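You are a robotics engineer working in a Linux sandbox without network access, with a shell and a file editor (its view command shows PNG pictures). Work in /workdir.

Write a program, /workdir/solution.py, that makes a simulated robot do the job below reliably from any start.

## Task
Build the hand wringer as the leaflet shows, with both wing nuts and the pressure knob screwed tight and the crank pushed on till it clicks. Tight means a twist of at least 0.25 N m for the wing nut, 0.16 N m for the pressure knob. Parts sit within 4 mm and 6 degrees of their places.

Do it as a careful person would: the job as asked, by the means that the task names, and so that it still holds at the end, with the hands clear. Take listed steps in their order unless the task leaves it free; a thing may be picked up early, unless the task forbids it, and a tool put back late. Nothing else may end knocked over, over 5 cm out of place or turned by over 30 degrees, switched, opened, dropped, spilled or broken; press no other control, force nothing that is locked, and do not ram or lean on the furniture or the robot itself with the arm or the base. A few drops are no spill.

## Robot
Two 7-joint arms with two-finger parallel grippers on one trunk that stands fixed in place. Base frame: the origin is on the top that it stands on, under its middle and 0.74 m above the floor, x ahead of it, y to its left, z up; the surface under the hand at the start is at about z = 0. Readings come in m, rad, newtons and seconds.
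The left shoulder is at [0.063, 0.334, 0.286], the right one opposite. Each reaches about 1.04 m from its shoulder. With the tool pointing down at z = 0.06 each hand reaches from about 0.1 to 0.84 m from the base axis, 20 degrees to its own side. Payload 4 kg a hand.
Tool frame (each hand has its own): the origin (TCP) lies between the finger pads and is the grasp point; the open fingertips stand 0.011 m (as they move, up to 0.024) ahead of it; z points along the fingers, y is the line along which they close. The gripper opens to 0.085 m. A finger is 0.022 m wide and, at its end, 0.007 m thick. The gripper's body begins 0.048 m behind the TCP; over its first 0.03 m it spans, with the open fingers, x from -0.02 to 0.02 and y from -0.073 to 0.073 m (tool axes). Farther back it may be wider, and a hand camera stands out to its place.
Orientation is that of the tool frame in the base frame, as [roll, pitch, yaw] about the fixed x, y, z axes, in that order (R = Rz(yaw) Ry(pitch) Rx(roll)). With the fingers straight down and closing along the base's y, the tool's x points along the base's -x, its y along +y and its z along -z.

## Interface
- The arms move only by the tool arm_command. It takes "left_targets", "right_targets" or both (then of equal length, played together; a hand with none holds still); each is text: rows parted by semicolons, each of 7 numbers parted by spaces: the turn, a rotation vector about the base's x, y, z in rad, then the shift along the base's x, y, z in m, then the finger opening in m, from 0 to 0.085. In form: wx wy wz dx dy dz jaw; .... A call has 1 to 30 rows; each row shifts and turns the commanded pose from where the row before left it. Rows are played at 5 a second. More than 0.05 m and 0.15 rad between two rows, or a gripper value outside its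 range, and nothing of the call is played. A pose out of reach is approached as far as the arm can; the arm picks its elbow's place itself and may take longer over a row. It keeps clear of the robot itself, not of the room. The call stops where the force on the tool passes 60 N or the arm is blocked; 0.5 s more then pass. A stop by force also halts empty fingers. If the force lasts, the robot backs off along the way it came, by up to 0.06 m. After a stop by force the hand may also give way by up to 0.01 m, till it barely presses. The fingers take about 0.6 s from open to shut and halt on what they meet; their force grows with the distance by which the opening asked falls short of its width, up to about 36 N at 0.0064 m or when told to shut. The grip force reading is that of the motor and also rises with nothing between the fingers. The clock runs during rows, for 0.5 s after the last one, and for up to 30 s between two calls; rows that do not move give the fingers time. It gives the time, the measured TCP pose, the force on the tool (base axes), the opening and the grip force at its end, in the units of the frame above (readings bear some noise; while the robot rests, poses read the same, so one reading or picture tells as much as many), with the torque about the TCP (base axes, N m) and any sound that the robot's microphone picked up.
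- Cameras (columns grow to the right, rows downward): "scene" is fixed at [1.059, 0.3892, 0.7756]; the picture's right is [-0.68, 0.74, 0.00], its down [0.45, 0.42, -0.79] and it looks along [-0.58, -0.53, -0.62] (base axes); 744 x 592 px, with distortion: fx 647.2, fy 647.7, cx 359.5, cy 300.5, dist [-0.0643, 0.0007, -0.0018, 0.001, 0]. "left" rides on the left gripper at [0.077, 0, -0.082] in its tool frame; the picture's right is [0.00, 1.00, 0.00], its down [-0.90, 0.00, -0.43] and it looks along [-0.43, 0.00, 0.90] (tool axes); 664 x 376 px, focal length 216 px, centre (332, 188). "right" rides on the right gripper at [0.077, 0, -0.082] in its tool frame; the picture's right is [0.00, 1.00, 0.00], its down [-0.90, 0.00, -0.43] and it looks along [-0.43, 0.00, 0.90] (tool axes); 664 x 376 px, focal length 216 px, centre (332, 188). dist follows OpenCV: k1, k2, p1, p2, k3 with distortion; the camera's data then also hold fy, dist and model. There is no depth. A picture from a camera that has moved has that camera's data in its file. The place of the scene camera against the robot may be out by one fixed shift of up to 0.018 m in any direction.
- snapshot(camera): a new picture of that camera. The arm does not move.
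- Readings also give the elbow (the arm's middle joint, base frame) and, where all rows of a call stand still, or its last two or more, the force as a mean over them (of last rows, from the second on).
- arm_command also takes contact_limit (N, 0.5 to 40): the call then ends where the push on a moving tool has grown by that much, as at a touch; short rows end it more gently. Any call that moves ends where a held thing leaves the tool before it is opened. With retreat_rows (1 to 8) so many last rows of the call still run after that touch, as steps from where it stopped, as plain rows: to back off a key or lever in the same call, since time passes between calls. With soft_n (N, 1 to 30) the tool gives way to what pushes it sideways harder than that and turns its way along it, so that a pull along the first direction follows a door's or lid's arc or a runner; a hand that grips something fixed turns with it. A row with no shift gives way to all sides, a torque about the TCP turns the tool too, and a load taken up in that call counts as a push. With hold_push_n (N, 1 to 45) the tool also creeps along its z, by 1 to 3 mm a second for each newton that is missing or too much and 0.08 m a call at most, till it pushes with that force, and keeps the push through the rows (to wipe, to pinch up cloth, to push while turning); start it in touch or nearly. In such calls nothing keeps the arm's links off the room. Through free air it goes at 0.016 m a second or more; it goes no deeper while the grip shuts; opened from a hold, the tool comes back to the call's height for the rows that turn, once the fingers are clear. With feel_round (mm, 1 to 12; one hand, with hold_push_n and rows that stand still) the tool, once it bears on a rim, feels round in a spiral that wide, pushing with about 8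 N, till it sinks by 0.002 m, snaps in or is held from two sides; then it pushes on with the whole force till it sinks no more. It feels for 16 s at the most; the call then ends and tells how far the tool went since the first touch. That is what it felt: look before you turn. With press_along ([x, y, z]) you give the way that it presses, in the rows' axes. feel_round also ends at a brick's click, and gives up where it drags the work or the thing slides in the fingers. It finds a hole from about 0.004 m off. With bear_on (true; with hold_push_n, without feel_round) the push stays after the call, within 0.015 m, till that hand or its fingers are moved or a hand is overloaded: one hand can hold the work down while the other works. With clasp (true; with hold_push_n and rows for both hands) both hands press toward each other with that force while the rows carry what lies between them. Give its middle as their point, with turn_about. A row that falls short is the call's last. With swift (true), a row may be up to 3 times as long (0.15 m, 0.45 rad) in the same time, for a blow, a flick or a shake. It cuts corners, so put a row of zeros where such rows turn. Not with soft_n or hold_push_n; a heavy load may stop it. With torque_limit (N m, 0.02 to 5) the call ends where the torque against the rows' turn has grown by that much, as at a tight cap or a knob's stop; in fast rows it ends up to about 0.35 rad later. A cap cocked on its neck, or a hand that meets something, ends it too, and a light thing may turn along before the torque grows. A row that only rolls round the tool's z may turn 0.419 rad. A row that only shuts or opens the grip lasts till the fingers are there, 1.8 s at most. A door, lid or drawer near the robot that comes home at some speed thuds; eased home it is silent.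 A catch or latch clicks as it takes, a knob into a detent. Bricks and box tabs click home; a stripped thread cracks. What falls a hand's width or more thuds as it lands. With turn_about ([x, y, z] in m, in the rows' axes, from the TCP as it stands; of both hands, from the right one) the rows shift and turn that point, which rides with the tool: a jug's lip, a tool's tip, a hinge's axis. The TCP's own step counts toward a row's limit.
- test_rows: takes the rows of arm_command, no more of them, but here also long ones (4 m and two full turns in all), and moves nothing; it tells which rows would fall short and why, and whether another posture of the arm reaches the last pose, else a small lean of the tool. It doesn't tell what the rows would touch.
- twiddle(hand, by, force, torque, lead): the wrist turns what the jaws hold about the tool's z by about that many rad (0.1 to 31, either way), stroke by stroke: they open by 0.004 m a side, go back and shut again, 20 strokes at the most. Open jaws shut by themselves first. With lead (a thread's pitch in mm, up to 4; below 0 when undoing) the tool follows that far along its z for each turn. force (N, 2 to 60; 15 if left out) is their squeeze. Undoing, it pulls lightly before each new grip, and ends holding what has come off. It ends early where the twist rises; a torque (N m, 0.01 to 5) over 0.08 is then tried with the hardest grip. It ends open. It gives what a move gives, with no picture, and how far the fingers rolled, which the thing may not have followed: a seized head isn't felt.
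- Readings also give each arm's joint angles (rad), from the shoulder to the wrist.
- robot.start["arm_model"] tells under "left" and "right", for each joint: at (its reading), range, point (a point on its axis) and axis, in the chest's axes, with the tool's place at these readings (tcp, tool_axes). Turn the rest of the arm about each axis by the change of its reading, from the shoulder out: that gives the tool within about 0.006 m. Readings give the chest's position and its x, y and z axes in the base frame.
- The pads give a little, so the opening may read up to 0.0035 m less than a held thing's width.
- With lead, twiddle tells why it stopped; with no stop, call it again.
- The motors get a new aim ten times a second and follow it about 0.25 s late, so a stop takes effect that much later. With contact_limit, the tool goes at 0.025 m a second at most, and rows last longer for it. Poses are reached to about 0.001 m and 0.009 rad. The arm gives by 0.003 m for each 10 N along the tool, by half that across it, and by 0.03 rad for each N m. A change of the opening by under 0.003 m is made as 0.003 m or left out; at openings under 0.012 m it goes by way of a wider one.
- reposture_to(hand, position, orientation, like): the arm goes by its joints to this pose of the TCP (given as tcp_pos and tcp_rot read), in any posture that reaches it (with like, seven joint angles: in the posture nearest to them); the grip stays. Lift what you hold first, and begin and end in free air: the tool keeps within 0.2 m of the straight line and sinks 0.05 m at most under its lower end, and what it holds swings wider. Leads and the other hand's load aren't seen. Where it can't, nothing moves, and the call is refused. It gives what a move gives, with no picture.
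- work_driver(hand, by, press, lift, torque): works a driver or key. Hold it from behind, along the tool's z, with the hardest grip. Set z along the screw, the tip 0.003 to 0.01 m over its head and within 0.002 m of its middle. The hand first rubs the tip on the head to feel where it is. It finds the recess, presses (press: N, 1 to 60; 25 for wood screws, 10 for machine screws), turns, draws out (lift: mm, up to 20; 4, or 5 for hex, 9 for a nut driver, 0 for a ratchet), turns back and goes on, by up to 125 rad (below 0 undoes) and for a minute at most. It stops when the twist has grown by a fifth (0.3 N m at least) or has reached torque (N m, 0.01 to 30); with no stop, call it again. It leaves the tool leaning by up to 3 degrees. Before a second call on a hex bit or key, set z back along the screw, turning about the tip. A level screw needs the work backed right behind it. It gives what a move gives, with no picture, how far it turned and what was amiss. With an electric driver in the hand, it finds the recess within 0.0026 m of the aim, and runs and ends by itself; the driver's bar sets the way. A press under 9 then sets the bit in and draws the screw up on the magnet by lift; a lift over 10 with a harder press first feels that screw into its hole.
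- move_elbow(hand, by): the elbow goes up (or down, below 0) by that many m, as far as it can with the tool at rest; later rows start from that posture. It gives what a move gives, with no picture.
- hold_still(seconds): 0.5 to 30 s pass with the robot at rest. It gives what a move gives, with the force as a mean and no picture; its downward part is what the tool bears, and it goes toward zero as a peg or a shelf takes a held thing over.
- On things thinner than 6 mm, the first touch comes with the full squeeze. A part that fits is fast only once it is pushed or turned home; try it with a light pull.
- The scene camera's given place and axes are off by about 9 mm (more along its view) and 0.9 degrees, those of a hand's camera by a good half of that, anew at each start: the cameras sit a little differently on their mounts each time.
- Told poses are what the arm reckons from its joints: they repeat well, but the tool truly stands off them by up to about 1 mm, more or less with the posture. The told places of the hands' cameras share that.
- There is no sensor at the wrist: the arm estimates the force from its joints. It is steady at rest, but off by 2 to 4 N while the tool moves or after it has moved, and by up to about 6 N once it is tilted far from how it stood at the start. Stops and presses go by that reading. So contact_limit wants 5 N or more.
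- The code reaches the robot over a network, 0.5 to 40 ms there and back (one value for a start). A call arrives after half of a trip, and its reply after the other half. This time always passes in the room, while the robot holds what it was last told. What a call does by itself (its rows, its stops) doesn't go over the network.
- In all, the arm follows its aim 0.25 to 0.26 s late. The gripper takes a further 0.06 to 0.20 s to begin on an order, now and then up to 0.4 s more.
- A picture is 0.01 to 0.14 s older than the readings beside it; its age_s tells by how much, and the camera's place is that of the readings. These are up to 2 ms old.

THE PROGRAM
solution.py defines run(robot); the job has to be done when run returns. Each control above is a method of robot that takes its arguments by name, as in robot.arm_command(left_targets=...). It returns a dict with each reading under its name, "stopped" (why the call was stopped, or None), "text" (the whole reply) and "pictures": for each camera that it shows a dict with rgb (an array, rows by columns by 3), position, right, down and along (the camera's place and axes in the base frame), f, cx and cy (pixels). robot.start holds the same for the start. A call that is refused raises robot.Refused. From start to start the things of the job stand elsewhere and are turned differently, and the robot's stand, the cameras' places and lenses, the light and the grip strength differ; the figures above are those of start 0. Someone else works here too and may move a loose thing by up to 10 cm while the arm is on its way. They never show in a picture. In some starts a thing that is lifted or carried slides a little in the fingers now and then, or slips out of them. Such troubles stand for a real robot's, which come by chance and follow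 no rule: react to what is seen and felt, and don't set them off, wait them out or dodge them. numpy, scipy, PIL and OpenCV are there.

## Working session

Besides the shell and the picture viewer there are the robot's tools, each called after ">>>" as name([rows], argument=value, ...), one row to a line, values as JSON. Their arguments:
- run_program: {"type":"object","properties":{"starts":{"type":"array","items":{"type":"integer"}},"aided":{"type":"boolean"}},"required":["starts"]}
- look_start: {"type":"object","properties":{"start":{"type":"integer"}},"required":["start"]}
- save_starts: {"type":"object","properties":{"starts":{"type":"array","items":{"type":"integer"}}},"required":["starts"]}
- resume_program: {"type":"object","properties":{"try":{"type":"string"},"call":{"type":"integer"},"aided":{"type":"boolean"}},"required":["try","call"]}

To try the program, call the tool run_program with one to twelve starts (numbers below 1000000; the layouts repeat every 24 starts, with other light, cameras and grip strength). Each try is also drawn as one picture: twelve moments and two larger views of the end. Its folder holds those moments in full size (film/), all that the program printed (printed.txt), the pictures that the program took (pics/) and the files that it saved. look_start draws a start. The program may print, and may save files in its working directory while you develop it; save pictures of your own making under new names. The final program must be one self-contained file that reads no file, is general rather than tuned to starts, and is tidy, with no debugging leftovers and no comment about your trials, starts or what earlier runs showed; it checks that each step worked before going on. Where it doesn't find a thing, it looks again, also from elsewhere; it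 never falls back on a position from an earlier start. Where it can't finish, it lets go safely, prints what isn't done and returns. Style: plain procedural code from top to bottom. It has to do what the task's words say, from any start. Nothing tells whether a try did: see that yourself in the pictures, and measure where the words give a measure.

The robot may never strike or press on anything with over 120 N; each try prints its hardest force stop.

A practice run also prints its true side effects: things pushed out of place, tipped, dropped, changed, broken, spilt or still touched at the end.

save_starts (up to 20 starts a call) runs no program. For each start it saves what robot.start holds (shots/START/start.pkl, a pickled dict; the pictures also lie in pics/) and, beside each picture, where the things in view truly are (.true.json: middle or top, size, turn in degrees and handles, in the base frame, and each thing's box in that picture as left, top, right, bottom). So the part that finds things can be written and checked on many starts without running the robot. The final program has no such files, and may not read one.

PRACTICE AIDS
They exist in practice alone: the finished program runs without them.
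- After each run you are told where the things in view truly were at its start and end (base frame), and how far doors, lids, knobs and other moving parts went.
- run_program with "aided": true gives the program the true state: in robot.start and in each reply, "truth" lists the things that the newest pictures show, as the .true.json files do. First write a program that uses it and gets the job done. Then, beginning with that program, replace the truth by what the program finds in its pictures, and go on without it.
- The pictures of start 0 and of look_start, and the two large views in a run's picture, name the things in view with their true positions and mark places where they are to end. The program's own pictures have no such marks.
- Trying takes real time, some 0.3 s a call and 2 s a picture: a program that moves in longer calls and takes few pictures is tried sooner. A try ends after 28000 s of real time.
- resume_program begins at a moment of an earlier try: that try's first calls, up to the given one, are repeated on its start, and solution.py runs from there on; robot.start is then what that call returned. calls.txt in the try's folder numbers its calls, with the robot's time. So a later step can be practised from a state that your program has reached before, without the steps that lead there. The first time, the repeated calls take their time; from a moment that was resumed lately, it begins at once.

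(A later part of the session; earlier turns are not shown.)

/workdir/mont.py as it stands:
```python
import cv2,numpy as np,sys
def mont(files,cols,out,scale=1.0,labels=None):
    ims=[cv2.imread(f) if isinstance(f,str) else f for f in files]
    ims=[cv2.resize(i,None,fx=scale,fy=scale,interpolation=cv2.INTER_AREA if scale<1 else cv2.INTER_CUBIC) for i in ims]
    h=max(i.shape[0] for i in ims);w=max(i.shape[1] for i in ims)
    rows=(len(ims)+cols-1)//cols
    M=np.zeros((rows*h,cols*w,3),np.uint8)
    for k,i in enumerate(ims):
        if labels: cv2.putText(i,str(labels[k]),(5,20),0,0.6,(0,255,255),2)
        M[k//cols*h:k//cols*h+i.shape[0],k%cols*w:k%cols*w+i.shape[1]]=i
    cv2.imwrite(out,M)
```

```bash
cd /workdir; cat src/d_survey.py; cat sim.py; cat dev.py
```

```text
# ---------------------------------------------------------------- looking about

def view_pose(target, far, heading, slant):
    """The tool's pose at which the camera sees target from so far, so many degrees off the upright."""
    return (pose(target) @ turn(Z, heading) @ turn(Y, -slant) @ shift(z=far) @ turn(Y, 13.5) @ DOWN
            @ pose(-CAMERA[:3, 3]))


def can_stand(hand, T):
    """The posture for T if the hand has room there, else None."""
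    joints = posture(hand, T, reading(hand, "joint angles"))
    free = joints is not None and room_now(hand, joints) > 0
    return joints if free and way_clear(hand, [T], 0.025, STATE["floor"] + 0.01) else None


def look_from(hand, poses):
    """Takes a picture from the first of these poses that the hand can get to; gives a list of one picture or none."""
    for T in poses:
        joints = can_stand(hand, T)
        if joints is not None and travel(hand, T, joints):
            return [take_picture(hand)]
    return []


def look_down(hand, target, far, headings, slant=13.5):
    """Takes a picture of a place, from as nearly above it as the arm allows."""
    toward = unit((STATE[hand]["shoulder"] - target) * (1, 1, 0))
    return look_from(hand, [view_pose(target + step * toward, far, heading, slant)
                            for step in (0, 0.04, -0.04, 0.08, -0.08, 0.12, 0.18, 0.24, 0.32) for heading in headings])


def heading_of(direction):
    return np.degrees(np.arctan2(direction[1], direction[0]))


def find_frame():
    """Seeks the wringer's frame in front of the robot; gives its rough pose and the pictures taken."""
    pictures = []
    for x, y in ((0.35, -0.38), (0.35, -0.2), (0.55, -0.3), (0.35, -0.6), (0.35, 0), (0.2, -0.4)):
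        pictures += look_down("right", np.array([x, y, 0]), 0.44, (90, 120, 60))
        if len(pictures) < 2:
            continue
        found = []
        for T in sweep("frame", pictures, (0.4, -0.25), 0.45, [], 2):
            middle = apply(T, SHAPES["frame"]["middle"])
            poses = [about(middle, turn(Z, half + yaw)) @ T for half in (0, 180) for yaw in (-4, -2, 0, 2, 4)]
            found += match("frame", poses, pictures, [], 0.04)
        score, T = max(found, key=lambda pair: pair[0])
        log("frame", score, T[:3, 3], heading_of(T[:3, 0]))  # DEV
        if score > 0.6:
            return T, pictures
    raise RuntimeError("the wringer's frame wasn't found")


def set_datum(hand, offset, pictures):
    """Shifts all that an arm reckons by an offset, so that both arms agree on where the frame stands."""
    arm = STATE[hand]
    arm.update(datum=offset, bias=arm["bias"] + offset, aim=pose(offset) @ arm["aim"])
    for picture in pictures:
        if picture["hand"] == hand:
            picture["tool"] = pose(offset) @ picture["tool"]


def survey():
    """Finds the frame, calibrates both hand cameras on it and takes pictures of the whole top."""
    park("left")
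    rough, pictures = find_frame()
    frame = {"kind": "frame", "at": rough}
    STATE["things"].append(frame)
    front = heading_of(rough[:3, 0])
    for hand, side in (("right", -1), ("left", 1)):
        views = []
        for heading, slant in ((0, 0), (90, 25), (180, 10), (270, 25)):
            heading = front + 90 - side * heading + 180 * (side > 0)
            views += look_down(hand, apply(rough, (0.012, 0, 0.05)), 0.34, (heading, heading + 20, heading - 20), slant)
        found, share = calibrate(hand, views, frame["at"])
        if share < 0.45:
            raise RuntimeError(f"the {hand} camera couldn't be calibrated")
        if hand == "right":
            frame["at"] = shift(z=-found[2, 3]) @ found
        pictures += views
        set_datum(hand, (frame["at"] - found)[:3, 3], pictures)
        for x, y in ((0.18, 0.1), (0.16, 0.3), (0.08, 0.48), (-0.05, 0.27)):
            heading = front + 90 * side
            pictures += look_down(hand, apply(rough, (x, side * y, 0)), 0.4, (heading, heading + 30, heading - 30))
        park(hand)
    return pictures


def look_closer(frame, far):
    """Takes pictures of the top round the frame, piece by piece."""
    pictures = []
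    for hand, side in (("right", -1), ("left", 1)):
        for y, x in itertools.product(np.arange(0.05, 0.6, 0.6 * far), np.arange(-0.06, 0.3, 0.55 * far)):
            heading = heading_of(frame[:3, 0]) + 90 * side
            pictures += look_down(hand, apply(frame, (x, side * y, 0)), far, (heading, heading + 60, heading - 60))
        park(hand)
    return pictures


def middle_of(thing):
    return apply(thing["at"], SHAPES[thing["kind"]]["middle"])


def all_of(*kinds):
    return [thing for thing in STATE["things"] if thing["kind"] in kinds]


def screens(*but):
    """The things that hide parts rather than bear them."""
    return [thing for thing in loose_things(but) if thing["kind"] not in ("feed board", "rack", "roller rest")]


def best_views(pictures, kind, T, blockers, count=3):
    """The pictures that show a thing at T most fully and most closely."""
    shape = SHAPES[kind]
    points = apply(T, shape["at"][::len(shape["at"]) // 25])
    merits = []
    for picture in pictures:
        C = camera(picture)
        local = apply(inv(C), points)
        spots = pixels(picture, local)
        shown = (local[:, 2] > 0.03) & np.all((spots > 6) & (spots < np.subtract(picture["rgb"].shape[1::-1], 7)), 1)
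        for other, B in picture["hands"] + models(blockers):
            shown &= ~hidden(other, apply(inv(B), points), apply(inv(B), C[:3, 3]))
        offset = C[:3, 3] - points.mean(0)
        merits.append(shown.mean() ** 3 * abs(offset[2]) / np.linalg.norm(offset) ** 2.5)
    return [pictures[i] for i in np.argsort(merits)[::-1][:count] if merits[i] > 0.15 * max(merits)]


def floors_under(kind, place):
    """The heights at which a thing over this place may rest."""
    floors = [0.0, FLOORS.get(kind, 0.0)]
    for thing in loose_things():
        if thing["kind"] not in (kind, "leaflet", "roller rest") and SHAPES[thing["kind"]]["radius"] > 0.06:
            spot = apply(inv(thing["at"]), place)[:2]
            floors += [0.001 + thing["at"][2, 3] if thing["kind"] == "drip pan" else high[2] + thing["at"][2, 3]
                       for low, high in SHAPES[thing["kind"]]["bounds"]
                       if np.all(spot > low[:2] - 0.008) and np.all(spot < high[:2] + 0.008)]
    return [floor for i, floor in enumerate(floors)
            if floor < 0.03 and all(abs(floor - other) > 0.0045 for other in floors[:i])]


def examine(kind, rough, pictures, blockers):
    """Tries the ways in which a thing may lie near a rough pose; gives the best as a thing with its score."""
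    shape = SHAPES[kind]
    middle = apply(rough, shape["middle"])
    views = best_views(pictures, kind, rough, blockers)
    if not views:
        return {"kind": kind, "at": rough, "score": 0.0}
    if shape["radius"] < 0.06:
        poses = [T for floor in floors_under(kind, middle) for T in rest_poses(kind, middle, floor, 16)]
    else:
        poses = [shift(z=floor - lowest(shape, rough)) @ about(middle, turn(Z, half + yaw)) @ rough
                 for floor in floors_under(kind, middle) for half in (0, 180) for yaw in (-4, -2, 0, 2, 4)]
    starts = []
    for _, T in match(kind, poses, views, blockers, 0.012):
        if len(starts) < 4 and all(angle(T, other) > 20 or distance(T, other) > 0.004 for other in starts):
            starts.append(T)
    return max((judge(kind, T, views, blockers) for T in starts), key=lambda thing: thing["score"])


def judge(kind, start, views, blockers):
    """Fits a pose to the pictures and scores it by colours, outline and edges."""
    shape = SHAPES[kind]
    tip, sink = (0.04, 0.001) if shape["radius"] < 0.06 else (0.002, 0.0004)
    T, share = fit_pose(kind, start, views, blockers, (0.004, 0.004, sink, tip, tip, 0.15), (3, 2, 2, 1.5))
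    afloat = max(0.0, abs(lowest(shape, T) - lowest(shape, start)) - 0.002)
    score = match(kind, [T], views, blockers, 0)[0][0] + share - 50 * afloat
    log("    judge", kind, apply(T, SHAPES[kind]["middle"]), T[2, :3], "%.0f" % heading_of(T[:3, 0]), "score %.2f share %.2f" % (score, share))  # DEV
    return {"kind": kind, "at": T, "score": score}


def overlap(a, b):
    """Whether two findings claim the same piece of the top."""
    return (np.linalg.norm((middle_of(a) - middle_of(b))[:2]) < 0.014
            or clearance(SHAPES[a["kind"]], a["at"], SHAPES[b["kind"]], b["at"], 0.001) < -0.005)


def find_leaflet(pictures, frame):
    shape = SHAPES["leaflet"]
    found = []
    for T in sweep("leaflet", pictures, middle_of(frame), 0.6, [frame], 3):
        if T[:3, 0] @ frame["at"][:3, 0] < 0:
            T = about(apply(T, shape["middle"]), turn(Z, 180)) @ T
        for slide in (-0.03, 0, 0.03):
            found.append(fit_pose("leaflet", T @ shift(y=slide), pictures, [frame], (0.02, 0.02, 1e-4, 1e-4, 1e-4, 0.05),
                                  (12, 8, 5, 3, 2)))
    T, share = max(found, key=lambda pair: pair[1])
    return {"kind": "leaflet", "at": T, "score": share}


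def find_rack(pictures, blockers):
    """Finds the rack under the two washers."""
    first, second = (middle_of(washer) for washer in all_of("washer"))
    found = []
    for a, b in ((first, second), (second, first)):
        T = pose((a + b) * (0.5, 0.5, 0)) @ turn(Z, heading_of(b - a) - 90) @ shift(y=0.03515)
        views = best_views(pictures, "rack", T, blockers, 4)
        found += [judge("rack", T, views, blockers)] if views else []
    return max(found, key=lambda thing: thing["score"])


COUNTS = ({"top bar": 1, "lower roller": 1, "upper roller": 1, "leaf spring": 1, "drip pan": 1, "feed board": 1},
          {"lower bearing": 2, "upper bearing": 2, "washer": 2, "wing nut": 2, "pressure knob": 1, "crank": 1})


def take_stock(pictures):
    """Finds the parts that aren't known yet in the pictures, the long ones first."""
    frame = all_of("frame")[0]
    for counts in COUNTS:
        blockers = screens()
        found = []
        for kind, count in counts.items():
            if len(all_of(kind)) < count:
                places = sweep(kind, pictures, apply(frame["at"], (0.05, 0, 0)), 0.66, blockers, count + 2)
                found += [examine(kind, T, pictures, blockers) for T in places]
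        for thing in sorted(found, key=lambda thing: -thing["score"]):
            log("  found", thing["kind"], middle_of(thing), "%.2f" % thing["score"])  # DEV
            if (len(all_of(thing["kind"])) < counts[thing["kind"]] and thing["score"] > 0.8
                    and not any(overlap(thing, other) for other in STATE["things"])):
                STATE["things"].append({**thing, "usual": thing["score"]})


def outline_top():
    """Notes how far the top is known to go: it bears the middles of all things, and both arms."""
    borne = [middle_of(thing) for thing in STATE["things"]] + [STATE[hand]["shoulder"] for hand in HANDS]
    STATE["top"] = ConvexHull(np.array(borne)[:, :2]).equations


def map_the_top():
    """Finds the frame, the leaflet, every part and what the parts lie on."""
    pictures = survey()
    frame = all_of("frame")[0]
    STATE["things"].append(find_leaflet([p for p in pictures if p["hand"] == "right"], frame))
    STATE["floor"] = 0.05
    for far in (0.3, 0.24, None):
        take_stock(pictures)
        missing = [kind for counts in COUNTS for kind, count in counts.items() if len(all_of(kind)) < count]
        if not missing:
            break
        log("TROUBLE missing", missing)  # DEV
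        if not far:
            raise RuntimeError("not found: " + ", ".join(missing))
        pictures += look_closer(frame["at"], far)
    STATE["things"].append(find_rack(pictures, all_of("frame", "leaflet")))
    lower, upper = (thing["at"] for thing in all_of("lower roller") + all_of("upper roller"))
    STATE["things"].append({"kind": "roller rest",
                            "at": pose((lower + upper)[:3, 3] * (0.5, 0.5, 0)) @ turn(Z, heading_of(lower[:3, 0]))})
    outline_top()


def refind(thing, pictures, reach, doubt=0.7):
    """Seeks a thing within reach of where it was, asking for this share of its usual score; tells whether it was found."""
    kind, blockers = thing["kind"], screens(thing)
    places = [thing["at"]] if lowest(SHAPES[kind], thing["at"]) < 0.03 else []
    for T in sweep(kind, pictures, middle_of(thing), reach, blockers, 2):
        if not places or np.linalg.norm((apply(T, SHAPES[kind]["middle"]) - middle_of(thing))[:2]) > 0.008:
            places.append(T)
    found = [examine(kind, T, pictures, blockers) for T in places]
    found = [one for one in found if one["score"] > doubt * min(thing["usual"], 1.8)
             and not any(overlap(one, other) for other in blockers)]
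    if found:
        best = max(found, key=lambda one: one["score"] - np.linalg.norm(middle_of(one) - middle_of(thing)))
        log("refound", kind, "%.2f" % best["score"], "moved", (middle_of(best) - middle_of(thing)) / MM, "%.1f" % angle(best["at"], thing["at"]), "low %.1f" % (lowest(SHAPES[kind], best["at"]) / MM))  # DEV
        thing.update(best, lost=False, place=None)
    return bool(found)
"""Kinematic stand-in for planning tests: python3 sim.py RUN[:seed] ... (seed>0: parts are shuffled / moved)"""
exec(open('dev.py').read())
import traceback,inspect
src=inspect.getsource if False else None
_t=open('src/b_motion.py').read();_t=_t[_t.index('def postures'):_t.index('def posture(')]
import re
_t=_t.replace('def postures','def loose_postures').replace('np.arange(-80, 81, 10)','np.arange(-120, 121, 2)')
_t=re.sub(r'good = .*','good = slack.min(1) > 0',_t);_t=re.sub(r'if not 0\.\d+ < far < upper \+ fore - 0.012','if not 0.243 < far < upper + fore - 0.001',_t);exec(_t)
EV=[]
def log(*a):
    s=' '.join(str(x) for x in a)
    if VERB[0] and (VERB[0]>1 or s.startswith(('PLAN','plan','TROUBLE','SIM','route','NOTE','refused'))):sys.stdout.write(s[:220]+'\n')
    if s.startswith(('TROUBLE','SIM','refused')):EV.append(s)
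    if s.startswith('PLAN'):EV.append('P')
class Fake:
    class Refused(Exception):pass
    def __init__(s):
        s.q={h:reading(h,'joint angles') for h in HANDS};s.T={h:STATE[h]['aim'] for h in HANDS};s.w={h:.085 for h in HANDS};s.t=0;s.grip={h:None for h in HANDS};s.F=np.zeros(3)
    def reply(s,stopped=None,text=''):
        r=dict(STATE['reading'],stopped=stopped,text=text,clock=s.t)
        for h in HANDS:
            r.update({h+'_tcp_pos':s.T[h][:3,3]-STATE[h]['bias'],h+'_tcp_rot':Rotation.from_matrix(s.T[h][:3,:3]).as_euler('xyz'),h+'_joint angles':s.q[h],h+'_grip_width':s.w[h],h+'_wrist_force':np.zeros(3),h+'_ft_torque':np.zeros(3)})
        return r
    def ik(s,h,T,near):
        q,_=loose_postures(h,T)
        return q[(((q-near)**2)*(1,1,2,1,1,1,.5)).sum(1).argmin()] if len(q) else None
    def meets(s,h,q):
        o=other_hand(h);a=arm_spine(h,q);b=np.vstack([arm_spine(o,s.q[o]),np.linspace(STATE[o]['shoulder']*(1,1,0),STATE[o]['shoulder'],8)])
        return np.linalg.norm(a[:,None]-b,axis=2).min()<0.13
    def hit(s,h,T,what):
        sh=hand_model(s.w[h]);H=STATE[h]['held']
        for t in loose_things([s.target] if s.target else []):
            if not is_clear(sh,T,-0.002,[t]):log('SIM hand hits',t['kind'],what,[f.name for f in traceback.extract_stack()][-7:-3]);return
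            if H and what=='swing' and not is_clear(SHAPES[H['thing']['kind']],T@inv(H['at']),0.001,[t]):log('SIM load hits',t['kind']);return
    target=None
    def reposture_to(s,hand,position,orientation,like):
        T=pose(np.array(position)+STATE[hand]['bias'],Rotation.from_euler('xyz',orientation).as_matrix());q=s.ik(hand,T,np.array(like))
        if q is None or s.meets(hand,q):raise s.Refused('no way')
        s.t+=np.abs(q-s.q[hand]).max()/.33+.6;s.q[hand],s.T[hand]=q,T;s.hit(hand,T,'swing');return s.reply()
    def arm_command(s,**k):
        h='left' if 'left_targets' in k else 'right';rows=np.array([r.split() for r in k[h+'_targets'].split(';')],float);s.t+=.5+.2*len(rows)*(2 if 'contact_limit' in k else 1)
        assert len(rows)<=30 and np.linalg.norm(rows[:,3:6],axis=1).max()<=.05 and np.linalg.norm(rows[:,:3],axis=1).max()<=(.15 if rows[0,3:6].any() and 'torque_limit' not in k and np.linalg.norm(rows[0,3:6])>1e-3 else .419),rows[0]
        T0=s.T[h]
        for r in rows:
            T=pose(r[3:6])@about(s.T[h][:3,3],nudge([0,0,0,*r[:3]]))@s.T[h];q=s.ik(h,T,s.q[h])
            if q is None or np.abs(q-s.q[h]).max()>1.2 or s.meets(h,q):
                log('SIM short',h,'none' if q is None else 'meets' if s.meets(h,q) else 'jump',[f.name for f in traceback.extract_stack()][-7:-3]);break
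            s.q[h],s.T[h]=q,T
        s.w[h]=max(rows[-1,6],s.grip[h] or 0)
        if s.grip[h] and rows[-1,6]>s.grip[h]:s.grip[h]=None
        if distance(T0,s.T[h])>.003:s.hit(h,s.T[h],'glide')
        return s.reply(text='heard: snap')
def take_picture(hand):return {'hand':hand,'tool':STATE[hand]['aim'],'hands':[]}
def register(p,*a):return p
def fit_held(*a):pass
def keep_fit(*a):pass
def checkpoint(n):pass
def measure(thing,T,*a):return T,.9
def refind(thing,*a):thing.update(lost=False,place=None);return True
def wind(hand,zero,tight):
    roll(hand,np.pi/2-wrist_turn(hand),0,.125);R.n=getattr(R,'n',0)+1;R.grip[hand]=STATE['lastgrip'];return R.n%3==0
_close_on=close_on
def close_on(hand,thing,T,grip):
    R.grip[hand]=STATE['lastgrip']=grip['width'];R.target=thing;return _close_on(hand,thing,T,grip)
_set_jaw=set_jaw
def set_jaw(hand,o):
    if o==0 and not R.grip[hand]:R.grip[hand]=STATE['lastgrip']
    return _set_jaw(hand,o)
def displace(thing,rng,far=.1,spin=8,gap=.003):
    hull=ConvexHull(np.vstack([apply(t['at'],SHAPES[t['kind']]['points'])[:,:2] for t in STATE['things']]+[STATE[h]['shoulder'][None,:2] for h in HANDS])).equations
    sh=SHAPES[thing['kind']]
    for _ in range(200):
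        a=rng.random()*7;T=pose(rng.uniform(.3,1)*far*np.array([np.cos(a),np.sin(a),0]))@about(middle_of(thing),turn(Z,rng.uniform(-spin,spin)))@thing['at'];T=shift(z=-lowest(sh,T))@T
        P=apply(T,sh['at'])[:,:2]
        if is_clear(sh,T,gap,loose_things([thing])) and (P@hull[:,:2].T+hull[:,2]).max()<.02 and min(np.linalg.norm(P-c,axis=1).min() for c in [STATE[h]['shoulder'][:2] for h in HANDS]+[(0.05,0)])>.07:
            thing['at']=T;return
def still_there(thing,pictures):
    R.target=thing
    if thing['kind'] not in('washer','lower roller','upper roller') and not thing.get('place') and not thing.get('pushed') and RNG.random()<PUSH:
        thing['pushed']=True;displace(thing,RNG)
    return True
def look(name):
    cv2.imwrite(name,topview([(s,STATE[h]['aim']@o) for h in HANDS for s,o in hand_and_load(h)]))
def simulate(name):
    global R,RNG,PUSH
    run_,seed=(name.split(':')+['0'])[:2];seed=int(seed);RNG=np.random.default_rng([seed,int(run_.split('start')[1])]);PUSH=.35*(seed>0)
    f='v/%s.state'%run_
    if os.path.exists(f):
        boot(int(run_.split('start')[1]));STATE['things']=pickle.load(open(f,'rb'))[0]
    else:at_step(run_,0)
    STATE.pop('step',None);STATE['floor']=.05;STATE['mishaps']=[];grips_of.cache_clear();outline_top()
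    for h in HANDS:STATE[h].update(held=None,aim=tool(h),jaw=.085)
    if seed>=100:
        for t in STATE['things']:
            if t['kind'] in SEATS and t['kind'] not in('washer','lower roller','upper roller'):
                if SHAPES[t['kind']]['radius']<.06:
                    rs=RESTS[t['kind']];t['at']=resting(t['kind'],rs[RNG.integers(len(rs))][0],middle_of(t)*(1,1,0),0)
                displace(t,RNG,.05,180 if SHAPES[t['kind']]['radius']<.06 else 20,.012)
    R=STATE['robot']=Fake();STATE['reading']=R.reply();EV.clear();t0=time.process_time();out=[]
    for kind,side in STEPS:
        STATE['began']=R.t;EV.clear();t1=time.process_time();R.target=None
        try:fit(kind,side)
        except RuntimeError as e:
            out.append('FATAL %s: %s'%(kind,e));look('v/sim_%s.png'%name.replace(':','_'));pickle.dump({k:v for k,v in STATE.items() if k!='robot'},open('v/sim_%s.pkl'%name.replace(':','_'),'wb'))
        ev=list(dict.fromkeys(e for e in EV if e!='P'));n=EV.count('P')
        if ev or n>3+(kind=='pressure knob') or time.process_time()-t1>40:out.append('%s x%d %.0fs %s'%(kind,n,time.process_time()-t1,' | '.join(ev)[:260]))
        if any(o.startswith('FATAL') for o in out):break
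    else:
        for h in HANDS:
            try:park(h)
            except RuntimeError as e:out.append('FATAL park %s'%e)
    sys.stdout.write('%s sim %.0f cpu %.0f %s\n'%(name,R.t,time.process_time()-t0,''.join('\n    '+o for o in out)));sys.stdout.flush()
def print(*a):
    if VERB[0]:sys.stdout.write(' '.join(map(str,a))+'\n')
if __name__=='__main__':
    VERB[0]=int(os.environ.get('V',0))
    for name in sys.argv[1:]:simulate(name)
import glob,os,sys
for f in sorted(glob.glob('/workdir/src/*.py')): exec(compile(open(f).read(),f,'exec'))
from mont import mont
VERB=[False]
def log(*a):
    if VERB[0]:print(*a)
def boot(i=0):
    STATE.clear();STATE['reading']=pickle.load(open(f'shots/{i%24}/start.pkl','rb'));STATE['things']=[]
    for h in HANDS:set_up_arm(h)
def oldpic(f,hand='right'):
    c=pickle.load(open(f,'rb'));p=read_picture(hand,c);p['hands']=p['hands'][HANDS.index(hand):][:1];return p
def loadpic(run,n,state=False):
    d=pickle.load(open(glob.glob(f'runs/{run}*/P%03d.pkl'%n)[0],'rb'));d['shot']['rgb']=cv2.imdecode(d['shot']['rgb'],1)
    STATE['reading']={**STATE['reading'],**d['reading']}
    if state:STATE['things']=d['state']['things'];STATE[d['hand']]['mount']=d['state']['mount']
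    STATE[d['hand']]['datum']=d['state']['arms'][d['hand']].get('datum',np.zeros(3)) if 'arms' in d['state'] else np.zeros(3)
    p=read_picture(d['hand'],d['shot']);p['number']=n;return p
def draw(p,items,s=2,roi=None,C=None,gain=1.3,pad=12):
    C=camera(p) if C is None else C
    im=(255*(p['rgb'][:,:,::-1]/255.)**(1/gain)).astype(np.uint8)
    im=cv2.resize(im,None,fx=s,fy=s,interpolation=cv2.INTER_CUBIC);U=[]
    items=[(SHAPES[k] if isinstance(k,str) else k,T) for k,T in items]
    for shape,T in items:
        i=visible_edges(p,shape,T,C,[])
        if not len(i):continue
        d=shape['tangent'][i]*shape['length'][i][:,None]*0.25
        A,B=(pixels(p,apply(inv(C)@T,shape['at'][i]+k*d)) for k in(-1,1));U.append(A)
        for a,b in zip(A,B):cv2.line(im,tuple((((a+.5)*s-.5)*16).astype(int)),tuple((((b+.5)*s-.5)*16).astype(int)),(255,0,255),1,cv2.LINE_AA,4)
    if roi=='auto' and U:
        U=np.vstack(U);lo=np.maximum(U.min(0)-pad,0).astype(int);hi=(U.max(0)+pad).astype(int);roi=(*lo,*(hi-lo))
    if roi and roi!='auto': im=im[roi[1]*s:(roi[1]+roi[3])*s,roi[0]*s:(roi[0]+roi[2])*s]
    return np.ascontiguousarray(im)
def yaw_of(T):return np.degrees(np.arctan2(T[1,0],T[0,0]))
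def load_survey(run):
    boot(0);P=[loadpic(run,k) for k in range(18)]
    for h,k in(('right',9),('left',17)):
        d=pickle.load(open(glob.glob(f'runs/{run}*/P%03d.pkl'%k)[0],'rb'));STATE[h]['mount']=d['state']['mount']
    STATE['things']=d['state']['things'][:1];return P
def ray(p,u,v):
    C=camera(p);return C[:3,3],C[:3,:3]@np.linalg.solve(p['lens'],[u,v,1])
def onz(p,u,v,z=0):
    o,d=ray(p,u,v);return o+d*(z-o[2])/d[2]
def at_picture(run,ns):
    """state as at the last of the pictures ns"""
    boot(int(run.split('start')[1]))
    d=pickle.load(open(glob.glob(f'runs/{run}*/P%03d.pkl'%ns[-1])[0],'rb'))
    S=pickle.load(open(sorted(glob.glob(f'runs/{run}*/S*.pkl'))[0],'rb'))
    STATE.update({k:v for k,v in S.items() if k in('top','floor')});[STATE[h].update(d['state']['arms'][h]) for h in HANDS];STATE['things']=d['state']['things']
    for h in HANDS:
        if STATE[h]['held']:
            t=STATE[h]['held']['thing'];STATE[h]['held']['thing']=min(all_of(t['kind']),key=lambda o:distance(o['at'],t['at']))
    return [loadpic(run,n) for n in ns]
def at_step(run,n):
    last=sorted(glob.glob(f'runs/{run}*/P*.pkl'))
    S=pickle.load(open(glob.glob(f'runs/{run}*/S%02d.pkl'%n)[0],'rb'))
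    at_picture(run,[S['count']]);[STATE[h].update(S.pop(h)) for h in HANDS];STATE.update(S);STATE.setdefault('mishaps',[])
    for t in STATE['things']:t.setdefault('usual',t.get('score'))
    for h in HANDS:STATE[h]['parked']=arm_spine(h,posture(h,parking(h)))
COL={'brown':(40,70,120),'green':(60,130,50),'steel':(170,170,170),'black':(30,30,30),'red':(40,40,200),'cream':(190,225,235),'blue':(160,110,70),'slate':(90,70,60),'brass':(40,160,200),'wood':(110,170,215),'paper':(235,235,235),'hand':(200,0,200)}
def topview(extra=(),k=650,things=None):
    im=np.full((int(1.0*k),int(1.6*k),3),255,np.uint8)
    def uv(P):P=np.atleast_2d(P);return np.c_[(P[:,1]+1.0)*k,(P[:,0]+0.15)*k]
    for h in HANDS:cv2.circle(im,uv(STATE[h]['shoulder'])[0].astype(int),int(.047*k),(0,0,0),1)
    items=[(SHAPES[t['kind']],t['at']) for t in (things or STATE['things'])]+list(extra)
    ps=[(apply(T,c),col) for s,T in items for c,col in zip(s['corners'],s['colours'])]
    for P,col in sorted(ps,key=lambda p:p[0][:,2].max()):
        H=cv2.convexHull((uv(P)*16).astype(np.int32))
        if col!='hand':cv2.fillConvexPoly(im,H,COL[col],cv2.LINE_AA,4)
        cv2.polylines(im,[H],True,(0,0,0) if col!='hand' else COL[col],1,cv2.LINE_AA,4)
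    return im
```

```bash
cd /workdir; cat src/c_sight.py
```

```text
# ---------------------------------------------------------------- pictures

CAMERA = shift(0.077, 0, -0.0815) @ turn(Y, -25.5) @ turn(Z, 90)
# Means and spreads of log(red / green), log(blue / green) and log(green), each less that of the wooden top.
TONES = {
    "wood": ((0.0, 0.0, -0.05), (0.065, 0.07, 0.35)),
    "green": ((-0.46, 0.08, -0.75), (0.14, 0.09, 0.33)),
    "red": ((0.72, 0.07, -1.05), (0.18, 0.12, 0.42)),
    "black": ((-0.07, 0.18, -1.2), (0.08, 0.13, 0.38)),
    "brown": ((0.15, 0.08, -0.72), (0.07, 0.09, 0.3)),
    "brass": ((0.07, -0.42, -0.65), (0.12, 0.22, 0.5)),
    "slate": ((-0.21, 0.35, -0.95), (0.08, 0.11, 0.33)),
    "steel": ((-0.14, 0.26, -0.2), (0.07, 0.1, 0.42)),
    "blue": ((-0.3, 0.44, -0.5), (0.07, 0.08, 0.35)),
    "cream": ((-0.09, 0.15, 0.0), (0.04, 0.05, 0.33)),
    "paper": ((-0.14, 0.26, 0.2), (0.06, 0.09, 0.3)),
}


def read_picture(hand, shot):
    u, _, vt = np.linalg.svd(np.array([shot["right"], shot["down"], shot["along"]]).T)
    rgb = shot["rgb"].astype(np.float32)
    red, green, blue = cv2.split(np.log(rgb + 10))
    tones = cv2.merge([red - green, blue - green, green])
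    coarse = cv2.blur(tones, (3, 3))[::4, ::4].reshape(-1, 3)
    wood = coarse[(coarse[:, 0] > 0) & (coarse[:, 0] < 0.4) & (coarse[:, 1] < -0.15) & (coarse[:, 2] > 4.6)]
    arm = STATE[hand]
    if len(wood) > 0.1 * len(coarse) or "wood" not in arm:
        arm["wood"] = np.median(wood if len(wood) else coarse, axis=0)
    picture = {"hand": hand, "tool": pose(shot["position"] + arm["datum"], u @ vt) @ inv(CAMERA), "rgb": rgb,
               "tones": tones - arm["wood"],
               "lens": np.array([[shot["f"], 0, shot["cx"] - 0.5], [0, shot["f"], shot["cy"] - 0.5], [0, 0, 1]])}
    picture["hands"] = [(hand_model(reading(h, "grip_width"), h != hand), picture["tool"] if h == hand else tool(h))
                        for h in HANDS]
    return picture


def take_picture(hand):
    shot = order("snapshot", camera=hand)["pictures"][hand]
    picture = read_picture(hand, shot)
    keep_picture(hand, shot, picture)  # DEV
    arm = STATE[hand]
    change = 0.3 * (picture["tool"] - arm["aim"])[:3, 3]
    arm["bias"], arm["aim"] = arm["bias"] + change, pose(change) @ arm["aim"]
    return picture


def camera(picture):
    return picture["tool"] @ CAMERA @ STATE[picture["hand"]]["mount"]


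def pixels(picture, points):
    """Where points, given in the camera's frame, fall in the picture."""
    return (points / np.maximum(points[..., 2:], 0.005)) @ picture["lens"][:2].T


def fill(canvas, points, value):
    outline = cv2.convexHull(np.round(points.clip(-5000, 5000) * 16).astype(np.int32))
    cv2.fillConvexPoly(canvas, outline, value, shift=4)


def open_view(picture, blockers):
    """1 where neither a hand nor one of these things covers the top, else 0."""
    free = np.ones(picture["rgb"].shape[:2], np.float32)
    to_camera = inv(camera(picture))
    for shape, T in picture["hands"] + [(SHAPES[thing["kind"]], thing["at"]) for thing in blockers]:
        for corners in shape["corners"]:
            points = apply(to_camera @ T, corners)
            if points[:, 2].min() > 0.005:
                fill(free, pixels(picture, points), 0)
    return cv2.erode(free, np.ones((3, 3)))


# ---------------------------------------------------------------- matching shapes, seen from above

def colour_shares(tones, colours):
    """For each of these colours, how likely every cell is to show it."""
    odds = {colour: (1 + cv2.transform(np.square((tones - np.float32(mean)) / np.float32(spread)), np.ones((1, 3))) / 5)
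            ** -4 / np.float32(np.prod(spread)) for colour, (mean, spread) in TONES.items()}
    rest = 0.25 * sum(odds.values()) + odds["wood"] + 0.01
    return {colour: odds[colour] / (0.75 * odds[colour] + rest - (colour == "wood") * odds["wood"]) for colour in colours}


def edge_field(image, faint):
    """Two maps that hold the edges' doubled angle; edges much stronger than faint count as one."""
    image = cv2.GaussianBlur(image, (0, 0), 0.7)
    gx, gy = (cv2.Sobel(image, cv2.CV_32F, *way, scale=0.125).reshape(*image.shape[:2], -1) for way in ((1, 0), (0, 1)))
    power = np.sum(gx * gx + gy * gy, 2) + faint ** 2
    return {"cos": np.sum(gx * gx - gy * gy, 2) / power, "sin": np.sum(2 * gx * gy, 2) / power}


def ground_maps(picture, free, middle, half, cell, colours):
    """Colours and edges of the picture, laid on the level square of 2 half + 1 cells about middle."""
    size = 2 * half + 1
    C = camera(picture)
    step = cell / 2
    low = np.asarray(middle) - (size - 0.5) * step * np.array([1, 1, 0])
    plane = np.array([[step, 0, low[0]], [0, step, low[1]], [0, 0, low[2]], [0, 0, 1]])
    H = picture["lens"] @ inv(C)[:3] @ plane
    flat = cv2.warpPerspective(np.dstack([picture["tones"], free]), H, (2 * size, 2 * size),
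                               flags=cv2.INTER_LINEAR | cv2.WARP_INVERSE_MAP)
    flat = cv2.resize(flat, (size, size), interpolation=cv2.INTER_AREA)
    cells = 2 * np.arange(size)
    ahead = H[2, 0] * cells + H[2, 1] * cells[:, None] + H[2, 2] > 0.02
    seen = cv2.erode(np.float32((flat[..., 3] > 0.99) & ahead), np.ones((3, 3)))
    tones = np.ascontiguousarray(flat[..., :3])
    maps = colour_shares(tones, colours) | edge_field(tones, 0.04)
    if colours == {"wood"}:
        disc = cv2.getStructuringElement(cv2.MORPH_ELLIPSE, (2 * round(0.007 / cell) + 1,) * 2)
        dark = cv2.morphologyEx(tones[..., 2], cv2.MORPH_BLACKHAT, disc)
        maps["spot"] = (2.5 * (dark - 1.5 * cv2.GaussianBlur(dark, (0, 0), 0.008 / cell))).clip(0, 1)
    return {name: np.float32(values * seen) for name, values in maps.items()}, seen


def stencil(shape, T, eye, middle, cell):
    """What the shape at T adds to the ground maps of a camera at eye, as weights about middle."""
    def cast(points):
        points = apply(T, points)
        return (eye + (points - eye) * (eye[2] - middle[2]) / (eye[2] - points[:, 2:]).clip(0.02) - middle)[:, :2] / cell

    half = min(int(np.abs(cast(shape["points"])).max()) + 5, 150)
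    names = list(dict.fromkeys(shape["colours"]))
    labels, sketch = np.zeros((2, 6 * half + 3, 6 * half + 3), np.uint8)
    local_eye = apply(inv(T), eye)
    for piece in np.argsort([-np.linalg.norm(corners.mean(0) - local_eye) for corners in shape["corners"]]):
        outline, name = 3 * (cast(shape["corners"][piece]) + half) + 1, shape["colours"][piece]
        fill(labels, outline, names.index(name) + 1)
        fill(sketch, outline, names.index(name) + 1 + int(piece) * (name == "wood"))
    spots = np.zeros((2 * half + 1,) * 2, np.float32)
    for place, normal, radius in shape["holes"]:
        if normal @ unit(local_eye - place) > 0.5:
            spot = cast(place[None])[0] + half
            cv2.circle(sketch, np.round(3 * spot + 1).astype(int), round(3 * radius / cell), 9, -1)
            cv2.circle(spots, np.round(spot).astype(int), 1, 1, -1)

    def shrink(canvas):
        return cv2.resize(np.float32(canvas), spots.shape, interpolation=cv2.INTER_AREA)

    masks = {name: shrink(labels == i + 1) for i, name in enumerate(names)}
    weights = edge_field(shrink(sketch), 0.2)
    total = np.hypot(weights["cos"], weights["sin"]).sum() + 1e-6
    weights = {name: 1.5 * (values - cv2.GaussianBlur(values, (0, 0), 2.5)) / total for name, values in weights.items()}
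    body = sum(masks.values())
    roots = {name: np.sqrt(mask.sum() + 1e-6) for name, mask in masks.items()}
    ring = cv2.dilate(body, np.ones((7, 7))) - cv2.dilate(body, np.ones((3, 3)))
    for name, mask in masks.items():
        share = roots[name] / sum(roots.values())
        weights[name] = share * (mask / roots[name] ** 2 - (name != "wood") * ring / (ring.sum() + 1e-6))
    if names == ["wood"]:
        weights["wood"] *= 0.5
        weights["spot"] = 0.5 * spots / (spots.sum() + 1e-6)
    return weights, body / (body.sum() + 1e-6)


def correlate(values, weights, reach):
    """The weighted sums of a map, for every shift of the weights by up to reach cells from its middle."""
    keep = reach + len(weights) // 2
    spare = len(values) // 2 - keep
    values = values[spare:spare + 2 * keep + 1, spare:spare + 2 * keep + 1] if spare >= 0 else np.pad(values, -spare)
    return cv2.matchTemplate(values, np.float32(weights), cv2.TM_CCORR)


def resting(kind, down, place, yaw):
    """The pose of a thing that lies with this direction of its own pointing down, its middle over place."""
    shape = SHAPES[kind]
    T = turn(Z, yaw) @ (turn(X, 180) if down[2] == 1 else turn_onto(down, -Z)) @ pose(-shape["middle"])
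    return shift(place[0], place[1], place[2] - lowest(shape, T)) @ T


def rest_poses(kind, place, floor, degrees):
    return [resting(kind, down, (place[0], place[1], floor), yaw) for down, period in RESTS[kind]
            for yaw in np.linspace(0, period, int(period / degrees) + 1, endpoint=False)]


def sweep(kind, pictures, middle, reach, blockers, count):
    """The likeliest places of a kind within reach of middle, judged from all the pictures laid over each other."""
    shape = SHAPES[kind]
    cell = 0.002 if shape["radius"] < 0.14 and reach < 0.3 else 0.003
    middle = np.array([middle[0], middle[1], LEVELS[kind]])
    cells = int(reach / cell)
    half = cells + int(shape["radius"] / cell) + 6
    grid = np.arange(-half, half + 1) * cell
    sums, total = {}, 1e-3
    for picture in pictures:
        maps, seen = ground_maps(picture, open_view(picture, blockers), middle, half, cell, set(shape["colours"]))
        x, y, z = camera(picture)[:3, 3] - middle
        weight = np.float32(seen * (z * z / ((grid - x) ** 2 + (grid[:, None] - y) ** 2 + z * z)) ** 3)
        sums = {name: sums.get(name, 0) + values * weight for name, values in maps.items()}
        total = total + weight
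    maps = {name: values / total for name, values in sums.items()}
    poses = rest_poses(kind, middle, 0, np.degrees(0.009 / shape["radius"]))
    best, which = np.full((2 * cells + 1,) * 2, -1.0, np.float32), np.zeros((2 * cells + 1,) * 2, int)
    for number, T in enumerate(poses):
        weights = stencil(shape, T, middle + 50 * Z, middle, cell)[0]
        score = sum(correlate(maps[name], values, cells) for name, values in weights.items())
        which[score > best] = number
        best = np.maximum(best, score)
    places = []
    for _ in range(count):
        row, column = np.unravel_index(best.argmax(), best.shape)
        places.append(shift((column - cells) * cell, (row - cells) * cell) @ poses[which[row, column]])
        log("  sweep", kind, "%.2f" % best.max(), apply(places[-1], shape["middle"]))  # DEV
        cv2.circle(best, (int(column), int(row)), int(0.025 / cell), -1, -1)
    return places


def match(kind, poses, pictures, blockers, reach):
    """Slides each of the poses over the pictures by up to reach; gives (score, pose) pairs, the best first."""
    shape = SHAPES[kind]
    cell = float(np.clip(shape["radius"] / 40, 0.0012, 0.004))
    middle = apply(poses[0], shape["middle"])
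    middle[2] = min(middle[2], LEVELS[kind]) if kind == "frame" else middle[2]
    cells = int(reach / cell)
    views = [(camera(picture)[:3, 3], *ground_maps(picture, open_view(picture, blockers), middle,
                                                   cells + int(1.7 * shape["radius"] / cell) + 8, cell,
                                                   set(shape["colours"]))) for picture in pictures]
    found = []
    for T in poses:
        score, cover = 0, 0
        for eye, maps, seen in views:
            weights, body = stencil(shape, T, eye, middle, cell)
            score = score + sum(correlate(maps[name], values, cells) for name, values in weights.items())
            cover = cover + correlate(seen, body, cells)
        score = score / np.maximum(cover, 0.6 * len(views))
        row, column = np.unravel_index(score.argmax(), score.shape)
        found.append((float(score.max()), shift((column - cells) * cell, (row - cells) * cell) @ T))
    return sorted(found, key=lambda pair: -pair[0])


# ---------------------------------------------------------------- fitting edges

def visible_edges(picture, shape, T, C, blockers):
    """The edge samples of a shape at T that a camera at C sees."""
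    eye = apply(inv(T), C[:3, 3])
    front = [np.sum((eye - shape["at"]) * shape[normal], 1) > 0 for normal in ("n1", "n2")]
    index = np.flatnonzero((front[0] != front[1]) | (front[0] & front[1] & shape["sharp"]))
    points = apply(inv(C) @ T, shape["at"][index])
    spot = pixels(picture, points)
    index = index[(points[:, 2] > 0.02) & np.all((spot > 4) & (spot < np.subtract(picture["rgb"].shape[1::-1], 5)), 1)]
    for other, B in [(shape, T), *blockers]:
        points, eye = apply(inv(B) @ T, shape["at"][index]), apply(inv(B), C[:3, 3])
        if len(index) and np.linalg.norm(np.cross(unit(points - eye), other["middle"] - eye), axis=1).min() < other["radius"]:
            index = index[~hidden(other, points, eye)]
    return index


def trace_edges(picture, shape, T, C, blockers, radius):
    """Seeks the picture's edge across each visible sample: gives samples, spots found, normals, weights, lengths."""
    index = visible_edges(picture, shape, T, C, blockers)
    if not len(index):
        return np.zeros((0, 3)), np.zeros((0, 2)), np.zeros((0, 2)), np.zeros(0), np.zeros(0)
    points = shape["at"][index]
    spot = pixels(picture, apply(inv(C) @ T, points))
    along = pixels(picture, apply(inv(C) @ T, points + 1e-4 * shape["tangent"][index])) - spot
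    length = np.minimum(np.linalg.norm(along, axis=1) * 1e4 * shape["length"][index], 4)
    along = unit(along + 1e-12)
    across = along[:, ::-1] * (-1, 1)
    steps = np.arange(-radius - 1, radius + 1.01, 0.5)
    profile = sum(cv2.remap(picture["rgb"], np.float32((spot + k * along)[:, None] + steps[:, None] * across[:, None]),
                            None, cv2.INTER_CUBIC, borderMode=cv2.BORDER_REPLICATE) for k in (-1, 0, 1)) / 3
    slope, steps = np.linalg.norm(profile[:, 2:] - profile[:, :-2], axis=2), steps[1:-1]
    inner = slope[:, 1:-1]
    merit = np.minimum(inner, 40) * np.exp(-0.5 * (steps[1:-1] / (0.6 * radius)) ** 2) * (
        (inner >= slope[:, 2:]) & (inner > slope[:, :-2]))
    peak, rows = merit.argmax(1) + 1, np.arange(len(index))
    before, top, after = slope[rows, peak - 1], slope[rows, peak], slope[rows, peak + 1]
    offset = steps[peak] + (0.25 * (before - after) / np.minimum(before - 2 * top + after, -1e-6)).clip(-0.5, 0.5)
    strength = ((top - 5) / 20).clip(0, 1) * (merit.max(1) > 0)
    return points, spot + offset[:, None] * across, across, strength, length


def fit_edges(scene, spread, radii):
    """Finds the offsets, each expected within its spread, at which the shapes' edges lie on those of the pictures.

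    scene(offsets) lists (picture, shape, its pose, the camera's pose, what may hide it). Gives the offsets, the share
    of the edges that were found, and the offsets' uncertainty.
    """
    spread = np.asarray(spread, float)
    x = np.zeros(len(spread))
    for radius in radii:
        traces = [trace_edges(*view, radius) for view in scene(x * spread)]

        def misses(values):
            return np.concatenate([np.sum((pixels(picture, apply(inv(C) @ T, points)) - spots) * across, 1)
                                   for (picture, _, T, C, _), (points, spots, across, _, _)
                                   in zip(scene(values * spread), traces)])

        strength, length = (np.concatenate([trace[k] for trace in traces]) for k in (3, 4))
        start = misses(x)
        slopes = np.array([(misses(x + 0.01 * e) - start) / 0.01 for e in np.eye(len(x))]).T
        change = np.zeros(len(x))
        for _ in range(6):
            weight = strength * length / 3 / (1 + ((start + slopes @ change) / (0.35 * radius)) ** 2) ** 2
            weight = weight / (0.5 + 0.15 * radius) ** 2
            stiffness = slopes.T @ (slopes * weight[:, None]) + np.eye(len(x))
            change = -np.linalg.solve(stiffness, slopes.T @ (weight * start) + x)
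        x = x + change
    found = np.sum(length * np.sqrt(strength) * np.exp(-0.5 * ((start + slopes @ change) / 0.6) ** 2))
    return x * spread, found / max(length.sum(), 30), np.sqrt(np.diag(np.linalg.inv(stiffness))) * spread


def scan_edges(shape, poses, views):
    """How well the edges that show at the first of the poses lie on those of the pictures at each of them."""
    scores = np.zeros(len(poses))
    for picture, C, hiding in views:
        index = visible_edges(picture, shape, poses[0], C, hiding)
        if len(index):
            moves = inv(C) @ np.array(poses)
            spots, ahead = (pixels(picture, points @ moves[:, :3, :3].transpose(0, 2, 1) + moves[:, None, :3, 3])
                            for points in (shape["at"][index], shape["at"][index] + 1e-4 * shape["tangent"][index]))
            along = ahead - spots
            length = np.minimum(np.linalg.norm(along[0], axis=1) * 1e4 * shape["length"][index], 4)
            doubled = 2 * np.arctan2(along[..., 0], -along[..., 1])
            cos, sin = (cv2.remap(values, np.float32(spots), None, cv2.INTER_LINEAR)
                        for values in edge_field(picture["rgb"], 7).values())
            scores += (cos * np.cos(doubled) + sin * np.sin(doubled)) @ length
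    return scores


def models(things):
    return [(SHAPES[thing["kind"]], thing["at"]) for thing in things]


def fit_pose(kind, T, pictures, blockers, spread=(0.004, 0.004, 0.004, 0.03, 0.03, 0.15), radii=(5, 3, 2, 1.5)):
    """Refines the pose of a thing at rest; gives the pose and the share of its edges that were found."""
    shape = SHAPES[kind]
    middle = apply(T, shape["middle"])

    def moved(offsets):
        return about(middle, nudge(offsets)) @ T

    views = [(picture, camera(picture), picture["hands"] + models(blockers)) for picture in pictures]
    offsets, share, _ = fit_edges(lambda x: [(p, shape, moved(x), C, hiding) for p, C, hiding in views], spread, radii)
    return moved(offsets), share


def calibrate(hand, pictures, frame):
    """Finds how the camera sits on the hand from pictures of the frame; gives the frame's pose for this hand."""
    arm = STATE[hand]
    mount = arm["mount"]

    def scene(x):
        T = frame @ nudge(x[6:])
        return [(p, SHAPES["frame"], T, p["tool"] @ CAMERA @ mount @ nudge(x[:6]), p["hands"]) for p in pictures]

    offsets, share, _ = fit_edges(scene, [0.006] * 3 + [0.012] * 3 + [0.01, 0.01, 0.0015, 0.002, 0.002, 0.05],
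                                  (12, 10, 8, 6, 5, 4, 3, 2, 1.5))
    arm["mount"] = mount @ nudge(offsets[:6])
    log("calibrated", hand, offsets[:3] / MM, offsets[3:6], offsets[6:9] / MM, offsets[9:], share)  # DEV
    return frame @ nudge(offsets[6:]), share
```

```bash
cd /workdir; ls runs | tail -14; ls runs/020_start60 | head -20 | tr '\n' ' '; grep -n -E "PLAN|gripped|TROUBLE|refound|CHECKPOINT|contact|force" runs/020_start60/log.txt | cut -c1-200 | head -70
```

```text
019_start54
019_start55
020_start56
020_start57
020_start58
020_start59
020_start60
020_start61
020_start62
020_start64
020_start66
020_start67
020_start70
020_start71
F043.png F045.png F047.png F049.png F051.png F053.png F055.png F057.png F059.png F061.png F063.png F065.png F067.png F069.png F071.png F073.png F075.png F077.png F079.png P000.pkl 342:CHECKPOINT 0 calls 45 clock 98.4 cpu 67
344:PLAN drip pan [('right', 0.0, 0.0), ('right', 0.5, 0.0)]  [ 0.  0. -1.] [ 0.    14.    28.568] 
400:refound drip pan 1.82 moved [ 0.683 -1.496 -1.003] 0.1 low -1.0
402:PLAN drip pan [('right', 0.0, 0.0), ('right', 0.5, 0.0)]  [ 0.  0. -1.] [ 0.    14.    28.568] 
459:refound drip pan 1.81 moved [-0.068  0.008 -0.119] 180.0 low -1.1
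461:PLAN drip pan [('right', 0.0, 0.0), ('right', 0.5, 0.0)]  [ 0.  0. -1.] [ 0.    14.    28.568] 
518:refound drip pan 1.77 moved [0.106 0.022 0.33 ] 179.9 low -0.8
520:PLAN drip pan [('right', 0.0, 0.0), ('right', 0.5, 0.0)]  [ 0.  0. -1.] [ 0.    14.    28.568] 
577:refound drip pan 1.81 moved [ 0.066 -0.063 -0.359] 0.1 low -1.2
579:PLAN drip pan [('right', 0.0, 0.0), ('right', 0.5, 0.0)]  [ 0.  0. -1.] [ 0.    14.    28.568] 
636:refound drip pan 1.82 moved [ 0.018 -0.018 -0.063] 179.9 low -1.2
638:PLAN drip pan [('right', 0.0, 0.0), ('right', 0.5, 0.0)]  [ 0.  0. -1.] [ 0.    14.    28.568] 
695:refound drip pan 1.82 moved [-0.044 -0.09   0.228] 0.1 low -1.0
697:PLAN drip pan [('right', 0.0, 0.0), ('right', 0.5, 0.0)]  [ 0.  0. -1.] [ 0.    14.    28.568] 
729:refound drip pan 1.20 moved [ 2.933 -5.43   1.002] 178.7 low -0.0
733:170 arm_command {'contact_limit': 14} 553.3 
737:  gripped drip pan 58.4 of 57.6 40.4
791:187 arm_command {'contact_limit': 12} 589.7 
814:CHECKPOINT 1 calls 192 clock 594.1 cpu 104
816:PLAN lower bearing [('left', 0.3, 0.0), ('left', 0.3, 0.0)]  [-0.342  0.    -0.94 ] [ 7.779  0.    34.371] [0.22 0.02 0.  ]
856:refound lower bearing 1.69 moved [0.099 0.322 0.364] 2.1 low -0.2
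860:207 arm_command {'contact_limit': 14} 640.2 
864:  gripped lower bearing 29.6 of 29.6 41.1
876:214 arm_command {'contact_limit': 10} 655.4 stopped in row 6 (left hand): the force on the tool changed by as much as was asked; the commanded pose now lies on the row's line, as far along as the 
883:PLAN lower bearing [('right', 1.3, 0.0), ('right', 1.3, 0.0)]  [-0.707  0.    -0.707] [22.082  0.    29.082] 
925:refound lower bearing 1.08 moved [ 8.56  -6.268  0.944] 179.1 low 0.5
928:PLAN lower bearing [('right', 1.3, 0.0), ('right', 1.3, 0.0)]  [-0.707  0.    -0.707] [22.082  0.    29.082] 
959:refound lower bearing 1.07 moved [ 0.991  0.312 -1.249] 1.7 low -0.9
963:239 arm_command {'contact_limit': 14} 714.6 
967:  gripped lower bearing 11.2 of 29.6 0.0
1013:PLAN lower bearing [('right', 0.0, 0.0), ('right', 2.8, 0.028)]  [ 0.  0. -1.] [ 6.     0.    35.743] 
1044:refound lower bearing 1.07 moved [  1.385 -21.381  -0.664] 6.0 low -1.4
1047:PLAN lower bearing [('right', 0.0, 0.0), ('right', 2.8, 0.028)]  [ 0.  0. -1.] [ 6.     0.    35.743] 
1074:refound lower bearing 1.01 moved [-9.263 11.441  0.205] 0.6 low -0.9
1077:PLAN lower bearing [('right', 0.0, 0.0), ('right', 2.8, 0.028)]  [ 0.  0. -1.] [ 6.     0.    35.743] 
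1104:refound lower bearing 1.03 moved [-0.211  0.089 -0.298] 1.0 low -1.4
1108:261 arm_command {'contact_limit': 14} 782.2 
1112:  gripped lower bearing 29.6 of 29.6 40.4
1185:282 arm_command {'contact_limit': 12} 811.4 stopped in row 2 (right hand): the force on the tool changed by as much as was asked; the commanded pose now lies on the row's line, as far along as th
1187:283 arm_command {'contact_limit': 14} 812.5 stopped in row 3 (right hand): the force on the tool changed by as much as was asked; the commanded pose now lies on the row's line, as far along as th
1239:297 arm_command {'contact_limit': 12} 822.6 stopped in row 2 (right hand): the force on the tool changed by as much as was asked; the commanded pose now lies on the row's line, as far along as th
1241:298 arm_command {'contact_limit': 14} 823.7 stopped in row 3 (right hand): the force on the tool changed by as much as was asked; the commanded pose now lies on the row's line, as far along as th
1360:332 arm_command {'contact_limit': 12} 864.4  NOTE right hand out of reach, approached as far as the arm can: row 1 (row 1: joint 4 at its end (1 is at the shoulder); short by 0.008 m and 0.035 ra
1362:333 arm_command {'contact_limit': 14} 865.1  NOTE right hand out of reach, approached as far as the arm can: row 1 (row 1: joint 4 at its end (1 is at the shoulder); short by 0.004 m and 0.017 ra
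1374:TROUBLE the right hand found no way to its goal
1391:343 arm_command {'contact_limit': 10} 893.5 
1423:refound lower bearing 1.03 moved [-6.777  1.539 -4.296] 134.7 low -0.6
1425:PLAN lower bearing [('right', 2.0, 0.0), ('right', 1.3, 0.0)]  [-0.707  0.    -0.707] [22.082  0.    29.082] 
1486:refound lower bearing 1.07 moved [-0.585  0.008  0.031] 1.4 low -0.5
1488:PLAN lower bearing [('right', 1.7, 0.0), ('right', 1.3, 0.0)]  [ 0.707  0.    -0.707] [-22.082   0.     29.082] 
1551:refound lower bearing 1.11 moved [ 0.065  0.469 -0.027] 1.7 low -0.8
1553:PLAN lower bearing [('right', 1.8, 0.0), ('right', 1.3, 0.0)]  [-0.707  0.    -0.707] [22.082  0.    29.082] 
1616:refound lower bearing 1.13 moved [-0.225 -0.05   0.036] 1.9 low -0.8
1618:PLAN lower bearing [('right', 1.9, 0.0), ('right', 1.3, 0.0)]  [-0.707  0.    -0.707] [22.082  0.    29.082] 
1685:refound lower bearing 1.09 moved [ 0.102 -0.156 -0.013] 1.1 low -0.5
1687:PLAN lower bearing [('right', 1.8, 0.0), ('right', 1.3, 0.0)]  [ 0.707  0.    -0.707] [-22.082   0.     29.082] 
1754:refound lower bearing 1.09 moved [-0.102 -0.124 -0.03 ] 1.4 low -0.6
1756:PLAN lower bearing [('right', 1.8, 0.0), ('right', 1.3, 0.0)]  [ 0.707  0.    -0.707] [-22.082   0.     29.082] 
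1805:CHECKPOINT 16 calls 459 clock 1226.1 cpu 208
```

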